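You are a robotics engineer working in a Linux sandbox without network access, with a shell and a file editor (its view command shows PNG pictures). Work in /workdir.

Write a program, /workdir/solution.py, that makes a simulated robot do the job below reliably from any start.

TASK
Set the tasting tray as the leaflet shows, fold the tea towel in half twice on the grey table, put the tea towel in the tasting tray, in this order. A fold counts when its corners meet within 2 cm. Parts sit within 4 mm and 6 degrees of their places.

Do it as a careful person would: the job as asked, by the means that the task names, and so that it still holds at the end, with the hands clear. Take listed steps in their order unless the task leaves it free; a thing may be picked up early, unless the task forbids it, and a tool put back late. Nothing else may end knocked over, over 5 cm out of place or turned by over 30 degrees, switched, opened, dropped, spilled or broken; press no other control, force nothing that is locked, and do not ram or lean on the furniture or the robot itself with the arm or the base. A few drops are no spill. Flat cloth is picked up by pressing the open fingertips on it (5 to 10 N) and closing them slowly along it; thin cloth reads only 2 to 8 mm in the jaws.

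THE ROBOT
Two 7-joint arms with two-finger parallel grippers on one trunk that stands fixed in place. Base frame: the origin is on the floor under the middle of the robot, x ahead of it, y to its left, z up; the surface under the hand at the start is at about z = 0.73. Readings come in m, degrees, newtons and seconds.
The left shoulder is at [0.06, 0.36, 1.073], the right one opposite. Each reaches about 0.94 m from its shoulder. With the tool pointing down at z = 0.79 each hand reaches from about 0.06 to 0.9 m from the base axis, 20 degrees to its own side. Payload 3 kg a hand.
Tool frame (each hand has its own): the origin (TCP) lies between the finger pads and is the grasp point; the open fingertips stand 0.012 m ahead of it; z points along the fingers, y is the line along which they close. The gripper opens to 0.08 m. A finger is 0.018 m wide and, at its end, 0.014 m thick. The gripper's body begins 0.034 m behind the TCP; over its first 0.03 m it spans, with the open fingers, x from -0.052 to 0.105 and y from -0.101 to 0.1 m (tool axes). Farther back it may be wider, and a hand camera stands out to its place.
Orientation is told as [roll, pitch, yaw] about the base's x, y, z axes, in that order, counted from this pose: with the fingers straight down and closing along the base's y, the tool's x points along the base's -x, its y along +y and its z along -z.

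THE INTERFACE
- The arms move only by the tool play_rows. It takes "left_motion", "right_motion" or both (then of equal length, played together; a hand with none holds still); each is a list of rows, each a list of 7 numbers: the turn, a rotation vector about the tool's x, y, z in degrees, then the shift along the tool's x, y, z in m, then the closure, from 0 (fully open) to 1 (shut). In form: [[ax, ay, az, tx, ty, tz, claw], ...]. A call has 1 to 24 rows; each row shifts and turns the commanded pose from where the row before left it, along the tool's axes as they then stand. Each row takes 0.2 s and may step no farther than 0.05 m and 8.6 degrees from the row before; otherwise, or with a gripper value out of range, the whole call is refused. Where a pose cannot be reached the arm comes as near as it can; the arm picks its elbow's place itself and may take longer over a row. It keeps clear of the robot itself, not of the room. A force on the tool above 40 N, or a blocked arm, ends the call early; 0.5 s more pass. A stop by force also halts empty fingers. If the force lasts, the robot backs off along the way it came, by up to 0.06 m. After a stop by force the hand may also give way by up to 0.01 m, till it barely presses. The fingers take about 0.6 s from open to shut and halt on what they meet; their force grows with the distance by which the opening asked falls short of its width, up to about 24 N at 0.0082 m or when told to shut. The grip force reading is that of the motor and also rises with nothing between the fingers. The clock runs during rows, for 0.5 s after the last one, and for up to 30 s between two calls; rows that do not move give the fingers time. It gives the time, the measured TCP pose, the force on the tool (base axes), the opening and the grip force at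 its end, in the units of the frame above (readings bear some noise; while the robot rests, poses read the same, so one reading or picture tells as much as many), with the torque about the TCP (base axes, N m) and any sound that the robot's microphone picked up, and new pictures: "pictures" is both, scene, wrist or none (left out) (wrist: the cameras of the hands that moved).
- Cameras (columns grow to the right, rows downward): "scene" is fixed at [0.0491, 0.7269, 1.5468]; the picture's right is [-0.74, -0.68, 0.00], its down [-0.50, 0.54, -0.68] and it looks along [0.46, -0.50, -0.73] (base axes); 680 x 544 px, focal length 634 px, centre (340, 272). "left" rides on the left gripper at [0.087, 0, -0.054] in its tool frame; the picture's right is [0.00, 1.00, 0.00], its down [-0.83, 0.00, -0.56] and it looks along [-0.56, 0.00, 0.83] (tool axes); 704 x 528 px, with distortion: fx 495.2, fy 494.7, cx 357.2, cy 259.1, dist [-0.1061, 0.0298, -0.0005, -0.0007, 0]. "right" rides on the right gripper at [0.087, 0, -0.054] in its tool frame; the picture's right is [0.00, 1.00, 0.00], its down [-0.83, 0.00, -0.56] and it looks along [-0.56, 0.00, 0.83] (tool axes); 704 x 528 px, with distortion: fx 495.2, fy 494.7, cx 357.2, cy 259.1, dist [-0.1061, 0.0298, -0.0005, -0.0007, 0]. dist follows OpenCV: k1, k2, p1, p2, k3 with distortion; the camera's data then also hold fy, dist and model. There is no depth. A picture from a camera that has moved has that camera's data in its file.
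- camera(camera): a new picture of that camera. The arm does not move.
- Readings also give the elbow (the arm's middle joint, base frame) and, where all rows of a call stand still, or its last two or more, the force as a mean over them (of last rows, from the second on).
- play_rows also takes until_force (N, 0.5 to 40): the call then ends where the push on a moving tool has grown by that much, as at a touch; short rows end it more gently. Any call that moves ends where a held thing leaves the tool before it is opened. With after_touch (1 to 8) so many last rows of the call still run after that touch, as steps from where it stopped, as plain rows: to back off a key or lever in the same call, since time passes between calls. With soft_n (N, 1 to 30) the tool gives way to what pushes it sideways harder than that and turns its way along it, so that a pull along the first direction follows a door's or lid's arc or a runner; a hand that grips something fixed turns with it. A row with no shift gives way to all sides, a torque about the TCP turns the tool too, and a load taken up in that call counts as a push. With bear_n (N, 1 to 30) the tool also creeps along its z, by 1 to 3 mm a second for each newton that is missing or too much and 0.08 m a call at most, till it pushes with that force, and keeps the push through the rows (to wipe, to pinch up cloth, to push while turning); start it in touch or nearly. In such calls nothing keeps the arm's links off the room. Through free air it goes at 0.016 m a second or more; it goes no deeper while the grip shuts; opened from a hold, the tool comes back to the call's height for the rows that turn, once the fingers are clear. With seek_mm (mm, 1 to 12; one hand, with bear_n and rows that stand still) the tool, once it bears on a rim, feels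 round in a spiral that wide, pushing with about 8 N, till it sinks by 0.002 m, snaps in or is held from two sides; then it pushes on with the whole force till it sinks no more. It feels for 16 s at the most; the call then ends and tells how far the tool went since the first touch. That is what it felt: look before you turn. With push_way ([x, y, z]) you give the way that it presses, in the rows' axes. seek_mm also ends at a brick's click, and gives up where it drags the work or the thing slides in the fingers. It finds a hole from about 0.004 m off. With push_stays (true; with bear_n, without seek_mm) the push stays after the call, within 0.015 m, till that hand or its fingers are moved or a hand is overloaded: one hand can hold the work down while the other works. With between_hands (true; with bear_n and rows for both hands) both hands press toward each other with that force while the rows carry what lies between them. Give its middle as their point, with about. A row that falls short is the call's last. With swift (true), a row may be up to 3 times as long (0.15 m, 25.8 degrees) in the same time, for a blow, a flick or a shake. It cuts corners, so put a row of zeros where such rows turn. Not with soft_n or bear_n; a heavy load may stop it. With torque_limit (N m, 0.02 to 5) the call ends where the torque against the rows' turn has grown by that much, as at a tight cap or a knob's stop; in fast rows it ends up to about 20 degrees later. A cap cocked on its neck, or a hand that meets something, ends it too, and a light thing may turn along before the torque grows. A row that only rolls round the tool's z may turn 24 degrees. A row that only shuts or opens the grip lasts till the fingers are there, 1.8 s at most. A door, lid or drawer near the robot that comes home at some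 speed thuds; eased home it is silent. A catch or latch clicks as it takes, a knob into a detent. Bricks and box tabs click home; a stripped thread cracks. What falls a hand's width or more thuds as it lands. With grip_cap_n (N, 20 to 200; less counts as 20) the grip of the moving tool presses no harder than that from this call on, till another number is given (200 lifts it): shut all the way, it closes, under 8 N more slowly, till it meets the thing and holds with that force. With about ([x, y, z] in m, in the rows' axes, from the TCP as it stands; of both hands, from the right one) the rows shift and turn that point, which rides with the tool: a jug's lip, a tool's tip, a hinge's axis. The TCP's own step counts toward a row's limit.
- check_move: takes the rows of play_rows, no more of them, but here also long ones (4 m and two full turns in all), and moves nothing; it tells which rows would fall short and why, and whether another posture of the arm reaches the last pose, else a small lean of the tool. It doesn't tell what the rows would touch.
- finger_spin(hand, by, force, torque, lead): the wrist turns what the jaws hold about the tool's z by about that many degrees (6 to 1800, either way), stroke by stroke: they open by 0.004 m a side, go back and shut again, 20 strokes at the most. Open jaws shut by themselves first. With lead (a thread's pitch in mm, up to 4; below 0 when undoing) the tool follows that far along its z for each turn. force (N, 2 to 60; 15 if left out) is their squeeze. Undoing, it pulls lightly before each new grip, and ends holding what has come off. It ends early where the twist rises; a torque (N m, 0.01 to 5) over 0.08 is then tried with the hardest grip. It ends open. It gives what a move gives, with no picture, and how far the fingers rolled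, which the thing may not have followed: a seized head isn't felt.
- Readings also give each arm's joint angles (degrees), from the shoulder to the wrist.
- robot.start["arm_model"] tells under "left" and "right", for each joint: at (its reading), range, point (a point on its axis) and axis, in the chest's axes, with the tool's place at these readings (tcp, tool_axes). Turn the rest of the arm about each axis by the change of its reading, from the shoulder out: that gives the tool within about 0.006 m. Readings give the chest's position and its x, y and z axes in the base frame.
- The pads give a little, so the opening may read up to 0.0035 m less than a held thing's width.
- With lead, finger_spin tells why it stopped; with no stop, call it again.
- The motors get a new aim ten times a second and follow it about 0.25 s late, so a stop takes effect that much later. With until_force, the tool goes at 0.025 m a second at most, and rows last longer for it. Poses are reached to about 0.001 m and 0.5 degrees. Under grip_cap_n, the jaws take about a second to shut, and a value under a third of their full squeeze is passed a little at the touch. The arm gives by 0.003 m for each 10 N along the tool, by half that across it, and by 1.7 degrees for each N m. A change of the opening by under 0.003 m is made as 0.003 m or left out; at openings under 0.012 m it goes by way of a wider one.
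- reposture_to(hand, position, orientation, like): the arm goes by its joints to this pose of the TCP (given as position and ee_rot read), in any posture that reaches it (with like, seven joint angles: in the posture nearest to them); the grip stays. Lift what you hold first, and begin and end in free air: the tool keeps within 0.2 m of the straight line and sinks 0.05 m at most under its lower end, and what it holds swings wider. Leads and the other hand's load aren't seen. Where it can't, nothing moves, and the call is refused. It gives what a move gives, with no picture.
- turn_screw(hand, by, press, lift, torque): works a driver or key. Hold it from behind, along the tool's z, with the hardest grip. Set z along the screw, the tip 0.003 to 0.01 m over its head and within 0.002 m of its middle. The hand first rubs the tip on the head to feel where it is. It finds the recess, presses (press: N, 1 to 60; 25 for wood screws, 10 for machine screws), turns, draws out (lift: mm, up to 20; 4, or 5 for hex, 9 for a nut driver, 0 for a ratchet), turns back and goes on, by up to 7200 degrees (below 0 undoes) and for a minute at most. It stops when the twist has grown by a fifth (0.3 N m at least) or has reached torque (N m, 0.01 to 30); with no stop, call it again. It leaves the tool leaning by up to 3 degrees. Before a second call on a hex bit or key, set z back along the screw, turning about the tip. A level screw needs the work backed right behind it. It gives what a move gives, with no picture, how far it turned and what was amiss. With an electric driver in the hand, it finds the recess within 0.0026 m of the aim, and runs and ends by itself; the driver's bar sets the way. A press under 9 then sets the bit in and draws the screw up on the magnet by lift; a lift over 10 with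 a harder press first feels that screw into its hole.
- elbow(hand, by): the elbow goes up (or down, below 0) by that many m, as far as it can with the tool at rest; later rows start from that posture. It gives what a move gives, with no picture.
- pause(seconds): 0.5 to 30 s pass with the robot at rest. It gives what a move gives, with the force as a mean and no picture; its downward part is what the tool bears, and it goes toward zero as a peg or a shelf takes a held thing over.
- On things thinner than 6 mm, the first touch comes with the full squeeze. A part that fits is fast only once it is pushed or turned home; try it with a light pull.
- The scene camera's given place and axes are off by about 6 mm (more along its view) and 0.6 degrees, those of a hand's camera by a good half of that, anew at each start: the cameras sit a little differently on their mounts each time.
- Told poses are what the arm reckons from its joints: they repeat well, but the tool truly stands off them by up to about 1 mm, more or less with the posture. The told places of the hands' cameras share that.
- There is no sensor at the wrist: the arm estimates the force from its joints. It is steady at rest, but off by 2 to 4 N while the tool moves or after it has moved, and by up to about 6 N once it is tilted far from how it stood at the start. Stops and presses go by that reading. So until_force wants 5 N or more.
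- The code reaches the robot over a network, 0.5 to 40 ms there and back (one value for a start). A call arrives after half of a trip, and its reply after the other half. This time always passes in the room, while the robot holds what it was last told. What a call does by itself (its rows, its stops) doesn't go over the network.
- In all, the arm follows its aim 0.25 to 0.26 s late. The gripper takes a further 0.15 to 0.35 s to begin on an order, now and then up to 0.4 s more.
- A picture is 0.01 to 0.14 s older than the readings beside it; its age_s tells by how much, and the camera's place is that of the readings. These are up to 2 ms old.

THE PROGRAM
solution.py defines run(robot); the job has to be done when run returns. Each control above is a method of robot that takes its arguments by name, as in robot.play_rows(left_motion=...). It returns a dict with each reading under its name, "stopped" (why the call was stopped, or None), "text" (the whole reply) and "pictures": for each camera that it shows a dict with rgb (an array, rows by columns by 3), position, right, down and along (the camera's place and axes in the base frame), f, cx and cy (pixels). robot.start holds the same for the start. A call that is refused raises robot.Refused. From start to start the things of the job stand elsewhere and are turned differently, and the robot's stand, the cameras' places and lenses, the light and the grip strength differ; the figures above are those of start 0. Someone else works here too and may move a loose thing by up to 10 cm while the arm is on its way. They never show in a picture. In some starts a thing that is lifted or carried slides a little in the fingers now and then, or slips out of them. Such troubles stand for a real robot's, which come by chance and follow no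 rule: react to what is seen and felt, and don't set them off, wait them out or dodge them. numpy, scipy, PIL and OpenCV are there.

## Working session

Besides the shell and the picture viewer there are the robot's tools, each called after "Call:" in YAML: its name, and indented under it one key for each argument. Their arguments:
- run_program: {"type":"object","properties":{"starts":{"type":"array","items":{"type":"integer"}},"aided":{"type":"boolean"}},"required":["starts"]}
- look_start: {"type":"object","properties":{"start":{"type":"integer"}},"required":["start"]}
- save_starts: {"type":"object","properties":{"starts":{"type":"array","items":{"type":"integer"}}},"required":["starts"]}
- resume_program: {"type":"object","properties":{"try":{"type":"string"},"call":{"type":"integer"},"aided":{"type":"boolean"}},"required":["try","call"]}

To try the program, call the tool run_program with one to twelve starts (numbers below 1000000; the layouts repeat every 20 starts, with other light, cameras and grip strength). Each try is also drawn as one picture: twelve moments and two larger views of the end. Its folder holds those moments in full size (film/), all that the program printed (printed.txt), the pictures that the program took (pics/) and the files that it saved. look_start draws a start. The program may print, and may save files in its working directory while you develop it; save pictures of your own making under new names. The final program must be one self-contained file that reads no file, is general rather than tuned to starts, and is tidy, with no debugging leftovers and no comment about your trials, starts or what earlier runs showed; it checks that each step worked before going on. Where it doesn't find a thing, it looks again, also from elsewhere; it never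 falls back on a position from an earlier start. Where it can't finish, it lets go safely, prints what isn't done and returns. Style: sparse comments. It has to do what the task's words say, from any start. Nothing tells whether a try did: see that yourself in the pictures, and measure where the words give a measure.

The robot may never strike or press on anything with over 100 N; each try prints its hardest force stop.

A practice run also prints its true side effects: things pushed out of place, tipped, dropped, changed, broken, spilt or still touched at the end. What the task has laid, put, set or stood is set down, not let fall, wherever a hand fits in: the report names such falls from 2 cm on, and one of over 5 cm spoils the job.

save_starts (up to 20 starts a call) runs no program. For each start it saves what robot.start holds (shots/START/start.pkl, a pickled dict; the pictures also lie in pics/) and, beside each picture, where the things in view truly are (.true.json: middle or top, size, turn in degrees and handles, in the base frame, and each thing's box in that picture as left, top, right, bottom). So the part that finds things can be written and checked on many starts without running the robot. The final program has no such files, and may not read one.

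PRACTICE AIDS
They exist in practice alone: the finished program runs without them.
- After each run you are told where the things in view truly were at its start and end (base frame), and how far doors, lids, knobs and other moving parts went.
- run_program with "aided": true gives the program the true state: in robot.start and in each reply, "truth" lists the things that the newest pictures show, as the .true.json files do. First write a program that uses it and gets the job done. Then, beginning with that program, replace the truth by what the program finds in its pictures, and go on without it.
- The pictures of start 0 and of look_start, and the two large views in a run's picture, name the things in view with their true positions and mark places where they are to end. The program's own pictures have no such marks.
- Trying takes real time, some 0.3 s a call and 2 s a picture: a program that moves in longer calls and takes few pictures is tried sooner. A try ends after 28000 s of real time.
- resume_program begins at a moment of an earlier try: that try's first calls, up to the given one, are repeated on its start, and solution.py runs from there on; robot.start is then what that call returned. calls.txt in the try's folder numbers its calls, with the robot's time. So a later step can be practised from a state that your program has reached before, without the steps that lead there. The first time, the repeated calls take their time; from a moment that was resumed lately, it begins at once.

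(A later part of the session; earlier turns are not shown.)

```bash
cd /workdir; cat src/40_tray.py
```

```text
# ---------------------------------------------------------------- setting the tray

SURVEY = ((0.12, 0.27), (0.08, 0.33), (0.14, 0.05), (0.1, 0.48), (0.0, 0.2), (0.22, 0.25), (0.1, -0.15))
SEARCH = [np.zeros(2)] + [r * way(a) for r, first in ((0.0016, 0), (0.003, 30)) for a in range(first, 360, 60)]


def part_points(part):
    return outline([(h, part.radius) for h in (0, part.height / 2, part.height)], count=12)[0]


def grasp_pose(part, foot, yaw, lean):
    """The tool's pose with its pads on the upper end of the part."""
    axes = tool(yaw, lean)
    height = part.tips + 0.012 * np.cos(np.radians(lean)) + 0.008 * abs(np.sin(np.radians(lean)))
    middle = min(height - 0.003, (part.tips + part.height) / 2)
    return foot + UP * middle + axes[:, 2] * (height - middle) / axes[2, 2], axes


def slant_grasp(part, foot, yaw, lean):
    """The same for any lean, where nothing round the part limits how low the fingers reach."""
    axes = tool(yaw, lean)
    return foot + UP * (part.tips + part.height) / 2 - 0.005 * axes[:, 2], axes


class Hold:
    """Where a part sits in the fingers. Its edges, as seen right after gripping, tell if it slides or swings."""

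    def __init__(self, part, hand, view, stand):
        self.part, self.hand = part, hand
        self.points, self.tangents = outline(part.face + part.sides, heading(carried(np.linalg.inv(stand), view.place)), 55, 60)
        self.seat = np.linalg.inv(view.hand) @ stand
        self.down = -self.seat[:3, 2]
        self.seat[1, 3] = 0
        nudges = [frame([x, y, 0], np.eye(3)) @ self.seat for x, y in block((-0.003, 0.003), (-0.003, 0.003), (0, 0), 0.0004)[:, :2]]
        sharpness = self.profiles(view, nudges)[..., 4:9].max(-1).mean(-1)
        self.seat[1, 3] = nudges[sharpness.argmax()][1, 3]
        self.first, self.slide = self.seat, 0.0
        self.edges = self.profiles(view, [self.seat])[0]
        self.edges -= self.edges.mean(-1, keepdims=True)

    def profiles(self, view, seats):
        """For each seat and each circle of the part, the mean edge strength across it."""
        poses = view.hand @ np.array(seats)
        uv, ahead = (view.project(p @ poses[:, :3, :3].transpose(0, 2, 1) + poses[:, None, :3, 3])
                     for p in (self.points, self.points + 0.0005 * self.tangents))
        normal = (ahead - uv)[..., ::-1] * [1, -1] / (np.linalg.norm(ahead - uv, axis=-1, keepdims=True) + 1e-9)
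        across = sample(view.log, uv[:, :, None] + normal[:, :, None] * np.linspace(-8.5, 8.5, 14)[:, None])
        slope = np.linalg.norm(np.diff(across, axis=2), axis=-1)
        return (slope / (slope + 0.06)).reshape(len(seats), len(self.part.face + self.part.sides), -1, 13).mean(2)

    def moved(self, slide, swing):
        return frame(slide * self.down, Rotation.from_euler("y", swing, degrees=True).as_matrix()) @ self.first

    def best(self, view, slides, swings, circles):
        trials = [(slide, swing) for slide in slides for swing in swings]
        now, then = self.profiles(view, [self.moved(*t) for t in trials])[:, :circles], self.edges[:circles]
        now -= now.mean(-1, keepdims=True)
        power = (then ** 2).sum()
        match = (now * then).sum((1, 2)) / np.sqrt(power * np.maximum((now ** 2).sum((1, 2)), 0.5 * power))
        return float(match.max()), trials[match.argmax()]

    def update(self, view):
        """Follow a slide by the upper circles, as the foot may be hidden; returns whether the part hangs straight."""
        upper = sum(height > 0.005 for height, _ in self.part.face + self.part.sides)
        still = self.best(view, self.slide + np.array([-0.0003, 0, 0.0003]), [0], upper)[0]
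        slid, (slide, _) = self.best(view, np.arange(-0.01, 0.02, 0.0003), [0], upper)
        note("   hold", round(still, 2), round(slid, 2), round(slide * 1e3, 1))
        if max(still, slid) < 0.6:
            swung, motion = self.best(view, np.arange(-0.003, 0.012, 0.0006), np.arange(-30, 30.1, 1.2), None)
            note("   swung", round(swung, 2), round(motion[0] * 1e3, 1), round(motion[1], 1))
            if swung > 0.8:
                self.seat = self.moved(*motion)
                return abs(motion[1]) < 3
        if slid > still + 0.15:
            self.slide = slide
        self.seat = self.moved(self.slide, 0)
        return max(still, slid) > 0.4

    def load(self, slack=0.0):
        points = carried(self.seat, part_points(self.part))
        return np.r_[points, points + slack * self.down]

    def pose_for(self, foot, yaw):
        """The tool's pose that stands the part upright on this point."""
        upright = self.seat[:3, :3].T
        axes = spin(yaw - heading(upright[:, 1]) + 90) @ upright
        return foot - axes @ self.seat[:3, 3], axes

    def mask(self, view):
        corners = view.project(carried(view.hand, self.load() * 1.05), True)
        cv2.fillConvexPoly(view.free, cv2.convexHull(corners.astype(np.int32)), 0)


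class TraySetter:
    def __init__(self, bench):
        self.bench, self.arms = bench, bench.arms
        self.hold = None

    def goal(self, part):
        return at(self.bench.tray.pocket(part.pocket), part.seat)

    def overlook(self, k):
        return self.bench.look_at("right", at(self.bench.tray.spot(*SURVEY[k])), 0.5, 12 * (k % 2), 30 - 18 * (k % 2))

    def survey(self, wanted):
        """Look over the table until the wanted part is found."""
        bench = self.bench
        views = []
        bench.loose.pop(wanted, None)
        for k in range(len(SURVEY)):
            views.append(self.overlook(k))
            bench.note_borders(views[-1])
            self.note_parts(views)
            missing = [p for p in LEAFLET_ORDER if bench.foot_of(p) is None]
            if bench.leaflet and wanted not in missing and (not missing or k >= 3):
                return
        if wanted not in bench.loose:
            raise Trouble(f"the {wanted.name} was not found")

    def note_parts(self, views):
        bench = self.bench
        grid = Grid(bench.tray.row - [0.2, 0.3], bench.tray.row + [0.42, 0.7], 0.001)
        taken = [bench.foot_of(p) for p in bench.seated]
        found = {}
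        for part in LEAFLET_ORDER:
            if part in bench.seated:
                continue
            for score, xy in spot_part(views[-1], part, grid, count=4):
                if score > (0.55 if part.colour in (is_grey, is_green) else 0.3) and all(dist(xy, t) > 0.028 for t in taken):
                    if part.colour is is_grey and CUP not in bench.seated:
                        score = self.agreement(views, part, xy)
                    found[part] = max(found.get(part, (0.35, None)), (score, xy), key=lambda f: f[0])
        bench.loose.update({part: at(xy) for part, (_, xy) in found.items() if xy is not None})
        note("  parts", {p.name: (round(s, 2), None if xy is None else xy.round(3).tolist()) for p, (s, xy) in found.items()})

    @staticmethod
    def agreement(views, part, xy):
        """Cup and basket have the same rim. It coincides between views only at its true height, and the cup's is white."""
        feet = [(view, fit_part(view, part, at(xy))) for view in views if view.sees(at(xy, part.height))]
        feet = [(view, foot) for view, foot in feet if foot is not None and dist(foot, xy) < 0.02]
        if len(feet) < 2 or (min(whiteness(view, part, foot) for view, foot in feet) > 0.27) != (part is CUP):
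            return 0.0
        return float(ramp(np.median([dist(foot, xy) for _, foot in feet[:-1]]), 0.006, 0.001))

    def inspect(self, part, foot):
        """Where the part stands near this place, seen aslant and from above, and whether it stands level."""
        views = [self.bench.look_at("right", foot + UP * part.height, 0.19, 0, pitch) for pitch in (0, 34)]
        foot = locate(views, part, foot)
        note("  inspect", part.name, None if foot is None else (((foot - self.goal(part)) * 1e3).round(1), [round(fit_level(v, part.face, foot)[1], 2) for v in views]), self.arms.robot.truth.get(TRUE[part.name], {}).get("tilt"))
        return foot, foot is not None and fit_level(views[0], part.face, foot, give=0.003)[1] > 0.72

    def awkwardness(self, hand, point, axes, width, without):
        points = hand_points(width) @ axes.T + point
        gap = min(self.bench.room(points, without), points[:, 2].min() - TABLE + 0.002)
        effort = max(strain(hand, point, axes), strain(hand, point + 0.07 * UP, axes))
        return ramp(gap, 0.016, 0.004) + 10 * ramp(gap, 0.004, -0.02) + effort ** 2 + 10 * ramp(effort, 0.85, 1.2)

    def stance(self, hand, part, foot, lean, width, without, grasp=grasp_pose):
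        """The best turn of the hand at this place: (cost, yaw)."""
        return min((self.awkwardness(hand, *grasp(part, foot, yaw, lean), width, without) + abs(yaw) / 300, yaw)
                   for yaw in range(-100, 101, 10))

    def plan(self, hand, part, goal):
        """(cost, lean, yaw to take it, yaw to put it down); the lean stays, so the part stays upright."""
        foot, options = self.bench.loose[part], []
        stack = [part, part.under, part.under and part.under.under]
        for lean in (0, 10, -10, 18, -18, 26):
            take = self.stance(hand, part, foot, lean, min(part.grip + 0.022, 0.08), stack if foot[2] > TABLE + 0.02 else [part])
            put = self.stance(hand, part, goal, lean, part.grip + 0.012, stack)
            options.append((take[0] + put[0] + abs(lean) / 40, lean, take[1], put[1]))
        return min(options)

    def take(self, hand, part, lean, yaw):
        bench, arms = self.bench, self.arms
        arms.opening[hand] = min(part.grip + 0.022, 0.08)
        place = bench.loose[part]
        point, axes = grasp_pose(part, place, yaw, lean)
        bench.travel(hand, point + 0.075 * UP, axes, margin=0.02)
        view = arms.look(hand)
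        foot = fit_part(view, part, place)
        if foot is None or dist(foot, place) > 0.012:
            raise Trouble(f"the {part.name} is not where it was")
        if part is CUP and whiteness(view, part, foot) < 0.2:
            raise Trouble("this is not the cup")
        point = grasp_pose(part, foot, yaw, lean)[0]
        stopped = arms.move(hand, np.r_[point[:2], foot[2] + part.height + 0.022], axes, 0.025)
        score, xy = spot_part(arms.look(hand), part, Grid.around(foot, 0.04, 0.0007), foot[2] - TABLE, 1)[0]
        if stopped or score < 0.15 or dist(xy, foot) > 0.005:
            raise Trouble(f"the {part.name} has moved")
        self.grasp(hand, part, frame(foot, np.eye(3)), point, axes)

    def grasp(self, hand, part, stand, point, axes):
        """Go in to this pose and grip the part; stand is the frame at its foot."""
        arms = self.arms
        if arms.move(hand, point, axes, 0.005, until_force=12) or arms.settle(hand, point, axes):
            raise Trouble(f"the fingers met something at the {part.name}")
        arms.grip([hand], 0.0)
        hold = Hold(part, hand, arms.look(hand), stand)
        note("  grip", arms.width(hand), (hold.seat[:3, 3] * 1e3).round(1))
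        if abs(arms.width(hand) - part.grip) > 0.004:
            raise Trouble(f"the {part.name} is not well in the fingers")
        self.bench.loose.pop(part, None)
        self.hold = hold

    def holding(self):
        return self.hold and abs(self.arms.width(self.hold.hand) - self.hold.part.grip) < 0.005

    def check(self, straight=True):
        if not self.holding():
            raise Trouble(f"the {self.hold.part.name} slipped out")
        view = self.arms.look(self.hold.hand)
        if not self.hold.update(view) and straight:
            raise Trouble(f"the {self.hold.part.name} has turned in the fingers")
        self.hold.mask(view)
        return view

    def carry(self, foot, yaw):
        hold = self.hold
        self.bench.travel(hold.hand, *hold.pose_for(foot, yaw), hold.load(0.008), margin=0.006, step=0.03)

    def sight(self, view, part):
        """The middle of the opening that the part goes into."""
        tray = self.bench.tray
        if part.under:
            foot = fit_part(view, part.under, self.goal(part.under))
        else:
            radius = POCKETS[part.pocket][1]
            grid = Grid.around(tray.pocket(part.pocket), radius + 0.016, 0.0007)
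            rgb, valid = view.chart(grid, DECK)
            (score, index), = peaks(ring_score(edge_field(np.log(rgb + 8), valid, 0.8), [radius], grid.cell), 1, 1)
            foot, share = fit_level(view, [(DECK, radius)], at(grid.xy(index)))
            foot = foot if score > 0.25 and share > 0.5 else None
        if foot is None:
            raise Trouble(f"the place for the {part.name} was not seen")
        note("  sight", ((foot[:2] - tray.pocket(part.pocket)) * 1e3).round(1))
        tray.row = tray.row + foot[:2] - tray.pocket(part.pocket)
        return foot[:2]

    def insert(self, xy, yaw):
        """Try the aim, then a ring round it, until the part sinks in."""
        arms, hold = self.arms, self.hold
        part, hand = hold.part, hold.hand
        self.bench.travel(hand, *hold.pose_for(at(xy, part.entry + 0.014), yaw), hold.load(), margin=0.002, step=0.025)
        for offset in SEARCH:
            self.check()
            above, axes = hold.pose_for(at(xy + offset, part.entry + 0.003), yaw)
            if arms.settle(hand, above, axes, 0.01):
                break
            free = arms.force(hand)[2]
            arms.move(hand, above - 0.007 * UP, axes, 0.0025)
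            note("  probe", (offset * 1e3).round(1), round((above[2] - arms.point(hand)[2] - 0.003) * 1e3, 1), arms.force(hand))
            if above[2] - arms.point(hand)[2] > 0.0053 and arms.force(hand)[2] - free < 7:
                home = np.r_[arms.point(hand)[:2], above[2] - 0.003 - part.entry + part.seat]
                if arms.point(hand)[2] > home[2] + 0.008:
                    arms.move(hand, home + 0.004 * UP, axes, 0.005, until_force=12)
                arms.move(hand, home, axes, 0.002, until_force=9)
                note("  home", round((arms.point(hand)[2] - home[2]) * 1e3, 1), arms.force(hand))
                slide = hold.slide
                self.check(straight=False)
                if arms.point(hand)[2] - (hold.slide - slide) < home[2] + min(0.009, part.entry - part.seat - 0.002):
                    return
            arms.move(hand, np.r_[arms.point(hand)[:2], above[2] + 0.002], axes, 0.008)
        raise Trouble(f"the {part.name} does not go in")

    def release(self):
        hand, self.hold = self.hold.hand, None
        self.arms.grip([hand], min(self.arms.width(hand) + 0.012, 0.08))
        self.arms.shift([hand], 0.05 * UP, 0.02)

    def free_spot(self, hand):
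        """Bare table beside the tray, in easy reach."""
        bench = self.bench
        spots = [at(bench.tray.spot(ahead, left)) for ahead in np.arange(0, 0.25, 0.03) for left in np.arange(0.17, 0.34, 0.03)]
        return max(spots, key=lambda p: min(bench.room(p[None]), 0.07)
                   - 0.05 * max(strain(h, p + 0.06 * UP, tool()) for h in {hand, "right"}))

    def put_down(self, spot, yaw):
        hold = self.hold
        self.arms.shift([hold.hand], 0.015 * UP, 0.015)
        self.carry(spot + 0.016 * UP, yaw)
        self.check(straight=False)
        self.arms.move(hold.hand, *hold.pose_for(spot + 0.006 * UP, yaw), step=0.003, until_force=9)
        self.arms.move(hold.hand, *hold.pose_for(spot - 0.002 * UP, yaw), step=0.003, until_force=9)
        self.bench.loose[hold.part] = spot
        self.release()

    def set_part(self, part):
        bench = self.bench
        cost, lean, take_yaw, put_yaw = self.plan("right", part, self.goal(part))
        note(" plan", part.name, round(cost, 2), lean, take_yaw, put_yaw)
        if cost > 3:
            spot = self.free_spot("left")
            other = self.plan("left", part, spot)
            if other[0] < cost - 1:
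                bench.park("right")
                self.take("left", part, *other[1:3])
                self.put_down(spot, other[3])
                bench.park("left")
                return
        self.take("right", part, lean, take_yaw)
        aside = way(put_yaw) * (2 * part.radius - 0.005)
        self.arms.shift(["right"], 0.016 * UP, 0.008)
        self.carry(at(self.goal(part)[:2] + aside, max(part.entry + 0.018, WALL + 0.016)), put_yaw)
        self.insert(self.sight(self.check(), part), put_yaw)
        self.release()
        bench.loose[part] = self.goal(part)

    def find_tipped(self, part):
        """The frame at the part's foot if it lies or leans somewhere, else None."""
        bench = self.bench

        def clear(xy, share):
            return bench.room(at(xy, 0.015)[None], [part, "tray"]) > share * part.radius

        views = [self.overlook(k) for k in range(len(SURVEY))]
        grid = Grid(bench.tray.row - [0.12, 0.25], bench.tray.row + [0.36, 0.6], 0.002)
        spots = [xy for xy in stray_spots(views, part, grid, 16) if clear(xy, 0.3)]
        guesses = sorted((search_pose(views, part, xy, 0.018) for xy in spots[:6]), key=lambda guess: -guess[0])
        note("  guesses", [(round(s, 2), (m * 1e3).round(), round(tilt(a))) for s, m, a in guesses])
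        found = []
        for score, middle, _ in guesses:
            settled = len(found) > 1 or any(f[0] > score + 0.1 or dist(f[1], middle) < 0.02 for f in found)
            if score > 0.33 and clear(middle, 0.6) and not settled:
                views = [bench.look_at("right", middle, 0.23, *turn) for turn in ((-80, 0), (0, 0), (0, 50), (80, 0))]
                score, middle, axis = search_pose(views, part, middle, 0.008)
                found.append((score, middle, sand_down(views, middle, axis) if part is TIMER else axis))
                note("  tipped", round(score, 2), (middle * 1e3).round(), round(tilt(found[-1][2])), round(heading(found[-1][2])), self.arms.robot.truth.get(TRUE[part.name]))
        score, middle, axis = max(found, key=lambda f: f[0], default=(0.0, None, UP))
        if score < 0.38 or not 15 < tilt(axis) < 135:
            return None
        return frame(middle - axis * part.height / 2, Rotation.from_euler("yz", [tilt(axis), heading(axis)], degrees=True).as_matrix())

    def ways_to_stand(self, hand, part, stand, opening):
        """Each as (cost, hand, the tool's frame to take it, where and with what yaw to put it down)."""
        spot = self.free_spot(hand)
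        for lean in range(-70, 71, 7):
            cost, put_yaw = self.stance(hand, part, spot, lean, opening, [], slant_grasp)
            for side, roll in product((0, 180), range(-30, 31, 6)):
                pose = stand @ frame(*slant_grasp(part, np.zeros(3), side + roll, lean))
                extra = self.awkwardness(hand, pose[:3, 3], pose[:3, :3], opening, []) + (hand == "left")
                yield cost + extra + (abs(lean) + abs(roll) + tilt(-pose[:3, 2])) / 200, hand, pose, spot, put_yaw

    def stand_up(self, part, stand):
        """Take a tipped part across its upper end, turn it upright and set it on the table."""
        bench, arms = self.bench, self.arms
        bench.loose.pop(part, None)
        opening = part.grip + 0.014
        ways = [option for hand in HANDS for option in self.ways_to_stand(hand, part, stand, opening)]
        cost, hand, pose, spot, put_yaw = min(ways, key=lambda option: option[0])
        point, axes = pose[:3, 3], pose[:3, :3]
        note("  stand up", round(cost, 2), hand, round(tilt(-axes[:, 2])), round(axes[2, 0], 2), round(heading(axes[:, 1]) - 90), put_yaw, spot)
        if cost > 6:
            raise Trouble(f"the {part.name} lies out of reach")
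        bench.park(other_hand(hand))
        arms.opening[hand] = opening
        bench.travel(hand, point - 0.05 * axes[:, 2] + 0.05 * UP, axes, margin=0.02)
        arms.move(hand, point - 0.045 * axes[:, 2], axes, 0.02)
        self.grasp(hand, part, stand, point, axes)
        arms.shift([hand], 0.025 * UP, 0.008)
        self.put_down(spot, put_yaw)
        bench.park("left")

    def recover(self):
        """Set down what is held, get the hands clear and find the tray again."""
        bench, arms = self.bench, self.arms
        if self.holding():
            hand = self.hold.hand
            try:
                self.put_down(self.free_spot(hand), heading(arms.axes(hand)[:, 1]) - 90)
            except Trouble:
                if self.holding():
                    raise
        if self.hold:
            point, goal = arms.point(self.hold.hand), self.goal(self.hold.part)
            bench.loose[self.hold.part], self.hold = goal if dist(point, goal) < 0.03 else at(point), None
        for hand in HANDS:
            if arms.point(hand)[2] < TABLE + 0.16:
                arms.grip([hand], min(arms.width(hand) + 0.012, 0.08))
                arms.shift([hand], 0.08 * UP, 0.02)
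        bench.park("left")
        bench.find_tray()

    def find(self, part):
        """Bring the part's place up to date; returns whether it sits where it belongs."""
        bench = self.bench
        for surveyed in (False, True):
            if part in bench.loose and bench.tray.gap(bench.loose[part]) < 0:
                foot, level = self.inspect(part, bench.loose[part])
                if foot is not None:
                    bench.loose[part] = foot
                    return level and dist(foot, self.goal(part)) < 0.006 and abs(foot[2] - self.goal(part)[2]) < 0.004
            if not surveyed:
                self.survey(part)
        return False

    def recheck(self):
        """Whatever no longer shows in its place counts as loose again."""
        bench = self.bench
        view = bench.find_tray()
        for part in (CUP_LID, TIMER, CADDY_LID):
            foot = fit_part(view, part, self.goal(part))
            if foot is None or dist(foot, self.goal(part)) > 0.005:
                bench.seated.remove(part)
                bench.loose[part] = self.goal(part)

    def seat(self, part):
        bench, upset = self.bench, False
        for _ in range(10):
            try:
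                if upset and part in PROFILES and (stand := self.find_tipped(part)) is not None:
                    self.stand_up(part, stand)
                upset = False
                if self.find(part):
                    del bench.loose[part]
                    bench.seated.append(part)
                    return
                self.set_part(part)
            except Trouble as trouble:
                note("TROUBLE", trouble, self.arms.robot.truth.get(TRUE[part.name]))
                upset = True
                self.recover()
        raise Trouble(f"the {part.name} could not be set")

    def run(self):
        bench = self.bench
        for rechecks in range(3):
            for part in LEAFLET_ORDER:
                if part not in bench.seated:
                    self.seat(part)
            if rechecks < 2:
                self.recheck()
            if not bench.loose:
                return
```

```bash
cd /workdir; ls runs | grep '^153'; head -c 5000 runs/153_start50/log.txt
```

```text
153_start43
153_start44
153_start45
153_start46
153_start47
153_start48
153_start50
153_start52
153_start53
153_start54
153_start55
153_start56
   4    4 #3 tray 0.96 Tray(row=array([ 0.461, -0.37 ]), yaw=0.0)
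  15   14 #9 mount right [ 0.1 -6.8 -1.  -5.5  6.  -0.4] 0.28 [3, 3, 3, 3] {0.0: 12}
  18   14 #9 mount right [ 0.1 -6.9 -1.  -5.6  6.  -0.4] 0.32 [3, 3, 3, 3] {0.0: 12}
  25   19 #11   parts {'cup': (0.35, None), 'basket': (0.35, None), 'cup lid': (0.81, [0.676, -0.2]), 'sand timer': (0.87, [0.73, -0.064]), 'caddy': (0.89, [0.438, 0.038]), 'caddy lid': (0.95, [0.52, -0.044])}
  37   22 #13   parts {'cup': (0.82, [0.519, -0.204]), 'basket': (0.74, [0.66, -0.106]), 'cup lid': (0.82, [0.679, -0.201]), 'sand timer': (0.75, [0.735, -0.065]), 'caddy': (0.88, [0.439, 0.039]), 'caddy lid': (0.94, [0.521, -0.044])}
  52   36 #20 mount left [ 0.7  0.6 -4.3 -4.7 -4.2  0.9] 0.51 [6, 5, 3] {0.0: 14}
  54   36 #20 mount left [ 0.7  0.6 -4.3 -4.6 -4.   0.8] 0.47 [6, 5, 3] {0.0: 14}
  63   44 #23   parts {'cup': (0.35, None), 'basket': (0.35, None), 'cup lid': (0.8, [0.677, -0.201]), 'sand timer': (0.87, [0.732, -0.065]), 'caddy': (0.87, [0.438, 0.038]), 'caddy lid': (0.95, [0.521, -0.044])}
  79   48 #25   parts {'cup': (0.95, [0.519, -0.204]), 'basket': (0.86, [0.66, -0.105]), 'cup lid': (0.86, [0.679, -0.201]), 'sand timer': (0.75, [0.735, -0.064]), 'caddy': (0.86, [0.439, 0.04]), 'caddy lid': (0.94, [0.521, -0.043])}
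  80   48 #25  plan cup 0.13 0 -40 0
  88   59 #33   grip 0.0587 [ 0.9 -1.  53.2]
  92   63 #36    hold 1.0 0.96 -0.1
  92   63 #36   sight [-0.1  0.2]
  94   64 #38    hold 1.0 0.96 -0.1
  97   67 #41   probe [0. 0.] 4.4 [ 0.2 -0.4 -1.3]
  99   68 #42   home 0.3 [-0.8  1.2 -2.8]
  99   68 #43    hold 0.99 0.96 -0.1
 104   74 #49   inspect cup (array([0.5, 0.8, 1.8]), [0.91, 1.0]) 0
 109   76 #51   parts {'basket': (0.85, [0.658, -0.106]), 'cup lid': (0.84, [0.676, -0.201]), 'sand timer': (0.89, [0.73, -0.065]), 'caddy': (0.85, [0.437, 0.038]), 'caddy lid': (0.95, [0.52, -0.044])}
 110   76 #51  plan basket 0.03 0 -10 0
 117   86 #61   grip 0.0583 [ 1.  -1.  54.5]
 119   88 #63 TROUBLE the right hand did not arrive (stopped in row 4 (right hand): the held thing left the tool; the commanded pose is now the measured one) {'name': 'infuser basket', 'centre': [0.624, -0.198, 0.756], 'size': [0.059, 0.058, 0.055], 'yaw': 147.0, 'tilt': 78, 'foot_top_z': [0.714, 0.798]}
 123   94 #68 tray 0.96 Tray(row=array([ 0.45719587, -0.36689816]), yaw=0.0)
 159  109 #82   guesses [(0.5, array([ 624., -201.,  757.]), 76), (0.45, array([769., 127., 783.]), 130), (0.4, array([513., 150., 763.]), 99), (0.38, array([ 627., -224.,  768.]), 59), (0.35, array([577., 185., 765.]), 45), (0.35, array([677., 243., 766.]), 105)]
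 177  134 #90   tipped 0.63 [ 624. -201.  756.] 78 -94 {'name': 'infuser basket', 'centre': [0.624, -0.198, 0.756], 'size': [0.059, 0.058, 0.055], 'yaw': 147.0, 'tilt': 78, 'foot_top_z': [0.714, 0.798]}
 179  134 #90   stand up 1.38 right 19 -0.12 89 40 [ 0.45719587 -0.16689816  0.73      ]
 188  149 #99   grip 0.0571 [-45.6  -3.   21.6]
 193  155 #103    hold 0.43 0.55 -7.9
 193  155 #103    swung 0.43 -0.0 -1.2
 200  163 #110   parts {'basket': (0.94, [0.457, -0.166]), 'cup lid': (0.84, [0.676, -0.202]), 'sand timer': (0.89, [0.731, -0.066]), 'caddy': (0.9, [0.438, 0.037]), 'caddy lid': (0.95, [0.52, -0.045])}
 201  163 #110  plan basket 0.0 0 0 0
 207  171 #118   grip 0.0583 [ 0.2 -1.4 53.7]
 212  175 #121    hold 0.99 0.96 -0.1
 212  175 #121   sight [1.1 0.1]
 214  176 #123    hold 0.99 0.96 -0.1
 216  178 #125   probe [0. 0.] 3.8 [-1.3  0.  -1.4]
 219  181 #127   home 0.8 [ 0.3  1.2 -0.6]
 220  181 #128    hold 0.83 0.79 -0.1
 225  186 #134   inspect basket (array([ 0.2, -0.2, -0.5]), [0.98, 0.98]) 0
 229  189 #136   parts {'cup lid': (0.86, [0.678, -0.201]), 'sand timer': (0.89, [0.732, -0.065]), 'caddy': (0.86, [0.438, 0.038]), 'caddy lid': (0.95, [0.521, -0.045])}
 230  189 #136  plan cup lid 0.17 0 0 0
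 240  199 #146   grip 0.0151 [ 1.  -1.4 23.9]
 244  203 #149    hold 0.92 0.9 -0.1
 244  203 #149   sight [ 0.4 -0.3]
 245  205 #151    hold 0.88 0.86 -0.1
 247  207 #153   probe [0. 0.] 3.9 [ 0.   0.5 -1.8]
 248  208 #154   home 0.2 [ 0.   0.7 -1.1]
 248  208 #155    hold 0.87 0.86 -0.1
 253  213 #161   inspect cup lid (array([ 1.2,  0. , -1.5]), [0.99, 0.97]) 0
 256  215 #163   parts {'sand timer': (0.89, [0.731, -0.064]), 'caddy': (0.91, [0.439, 0.038]), 'caddy lid': (0.95, [0.521, -0.044])}
 256  215 #163  plan sand timer 0.28 0 0 -80
 263  223 #171   grip 0.0312 [ 0.9 -1.4 76.1]
 265  227 #173 TROUBLE the right hand did not arrive (stopped in row 9 (right hand): the held thing left the tool; the commanded pose is now the measured one) {'name': 'sand timer', 'centre': [0.686, -0.094, 0.746], 'size': [0.032, 0.032, 0.084], 'yaw': -23.0, 'tilt': 90, 'foot_top_z': [0.724, 0.768]}
 269  232 #178 tray 0.94 Tray(row=array([ 0.45792265, -0.36808623]), yaw=-1.5)
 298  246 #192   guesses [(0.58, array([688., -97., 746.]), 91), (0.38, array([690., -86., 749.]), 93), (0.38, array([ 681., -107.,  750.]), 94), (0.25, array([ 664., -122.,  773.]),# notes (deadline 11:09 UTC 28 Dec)
```

```bash
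cd /workdir; grep -n "caddy lid\|TROUBLE" runs/153_start50/log.txt | cut -c1-260 | sed -n 12,60p
```

```text
65: 412  376 #249   parts {'sand timer': (0.95, [0.465, -0.169]), 'caddy': (0.88, [0.438, 0.037]), 'caddy lid': (0.95, [0.521, -0.045])}
75: 441  404 #275   parts {'caddy': (0.89, [0.438, 0.038]), 'caddy lid': (0.96, [0.521, -0.044])}
77: 445  409 #279 TROUBLE the caddy has moved {'name': 'leaf caddy', 'centre': [0.443, -0.017, 0.753], 'size': [0.039, 0.039, 0.046], 'yaw': 43.0, 'tilt': 0, 'foot_top_z': [0.73, 0.776]}
81: 502  461 #308   parts {'caddy': (0.73, [0.444, -0.02]), 'caddy lid': (0.96, [0.521, -0.044])}
84: 512  473 #318 TROUBLE the right hand did not arrive (stopped in row 10 (right hand): the held thing left the tool; the commanded pose is now the measured one) {'name': 'leaf caddy', 'centre': [0.535, -0.101, 0.753], 'size': [0.039, 0.039, 0.046], 'yaw': 15
88: 565  525 #347   parts {'caddy': (0.94, [0.535, -0.103]), 'caddy lid': (0.96, [0.521, -0.044])}
104: 602  564 #388   parts {'caddy lid': (0.96, [0.521, -0.045])}
105: 603  564 #388  plan caddy lid 0.48 0 0 70
107: 613  577 #398 TROUBLE the right hand did not arrive (stopped in row 11 (right hand): the held thing left the tool; the commanded pose is now the measured one) {'name': 'caddy lid', 'centre': [0.61, -0.182, 0.742], 'size': [0.039, 0.039, 0.024], 'yaw': -54
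109: 620  585 #405   parts {'caddy lid': (0.95, [0.611, -0.185])}
110: 620  585 #405  plan caddy lid 0.48 0 0 70
112: 629  597 #416 TROUBLE the right hand did not arrive (stopped in row 8 (right hand): the held thing left the tool; the commanded pose is now the measured one) {'name': 'caddy lid', 'centre': [0.64, -0.296, 0.748], 'size': [0.039, 0.039, 0.024], 'yaw': 38.0
114: 637  606 #425   inspect caddy lid None 180
115: 639  608 #427   parts {'caddy lid': (0.89, [0.642, -0.306])}
116: 643  612 #431   inspect caddy lid None 180
117: 643  612 #431  plan caddy lid 1.32 0 50 70
118: 645  615 #433 TROUBLE the caddy lid is not where it was {'name': 'caddy lid', 'centre': [0.64, -0.296, 0.748], 'size': [0.039, 0.039, 0.024], 'yaw': 38.0, 'tilt': 180, 'foot_top_z': [0.736, 0.76]}
120: 654  624 #442   inspect caddy lid None 180
121: 657  626 #444   parts {'caddy lid': (0.88, [0.643, -0.307])}
122: 660  631 #448   inspect caddy lid None 180
123: 660  631 #448  plan caddy lid 1.35 0 -60 70
124: 664  634 #452 TROUBLE the caddy lid has moved {'name': 'caddy lid', 'centre': [0.64, -0.296, 0.748], 'size': [0.039, 0.039, 0.024], 'yaw': 38.0, 'tilt': 180, 'foot_top_z': [0.736, 0.76]}
126: 672  644 #461   inspect caddy lid None 180
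127: 674  647 #463   parts {'caddy lid': (0.89, [0.644, -0.306])}
128: 678  651 #467   inspect caddy lid None 180
129: 678  651 #467  plan caddy lid 1.35 0 -60 70
130: 682  655 #471 TROUBLE the caddy lid has moved {'name': 'caddy lid', 'centre': [0.64, -0.296, 0.748], 'size': [0.039, 0.039, 0.024], 'yaw': 38.0, 'tilt': 180, 'foot_top_z': [0.736, 0.76]}
132: 689  664 #480   inspect caddy lid None 180
133: 692  666 #482   parts {'caddy lid': (0.88, [0.644, -0.307])}
134: 695  671 #486   inspect caddy lid None 180
135: 696  671 #486  plan caddy lid 1.32 0 -50 70
136: 698  673 #488 TROUBLE the caddy lid is not where it was {'name': 'caddy lid', 'centre': [0.64, -0.296, 0.748], 'size': [0.039, 0.039, 0.024], 'yaw': 38.0, 'tilt': 180, 'foot_top_z': [0.736, 0.76]}
138: 708  683 #497   inspect caddy lid None 180
139: 710  685 #499   parts {'caddy lid': (0.9, [0.644, -0.306])}
140: 715  690 #503   inspect caddy lid None 180
141: 715  690 #503  plan caddy lid 1.35 0 -60 70
142: 717  693 #505 TROUBLE the caddy lid is not where it was {'name': 'caddy lid', 'centre': [0.64, -0.296, 0.748], 'size': [0.039, 0.039, 0.024], 'yaw': 38.0, 'tilt': 180, 'foot_top_z': [0.736, 0.76]}
144: 726  703 #514   inspect caddy lid None 180
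145: 728  705 #516   parts {'caddy lid': (0.89, [0.643, -0.305])}
146: 732  709 #520   inspect caddy lid None 180
147: 732  709 #520  plan caddy lid 1.35 0 -60 70
148: 735  713 #524 TROUBLE the caddy lid has moved {'name': 'caddy lid', 'centre': [0.64, -0.296, 0.748], 'size': [0.039, 0.039, 0.024], 'yaw': 38.0, 'tilt': 180, 'foot_top_z': [0.736, 0.76]}
150: 743  723 #533   inspect caddy lid None 180
151: 745  725 #535   parts {'caddy lid': (0.86, [0.643, -0.305])}
152: 749  730 #539   inspect caddy lid None 180
153: 750  730 #539  plan caddy lid 1.35 0 -60 70
154: 754  735 #543 TROUBLE the caddy lid has moved {'name': 'caddy lid', 'centre': [0.64, -0.296, 0.748], 'size': [0.039, 0.039, 0.024], 'yaw': 38.0, 'tilt': 180, 'foot_top_z': [0.736, 0.76]}
156: 762  745 #552   inspect caddy lid None 180
157: 764  747 #554   parts {'caddy lid': (0.88, [0.645, -0.306])}
```

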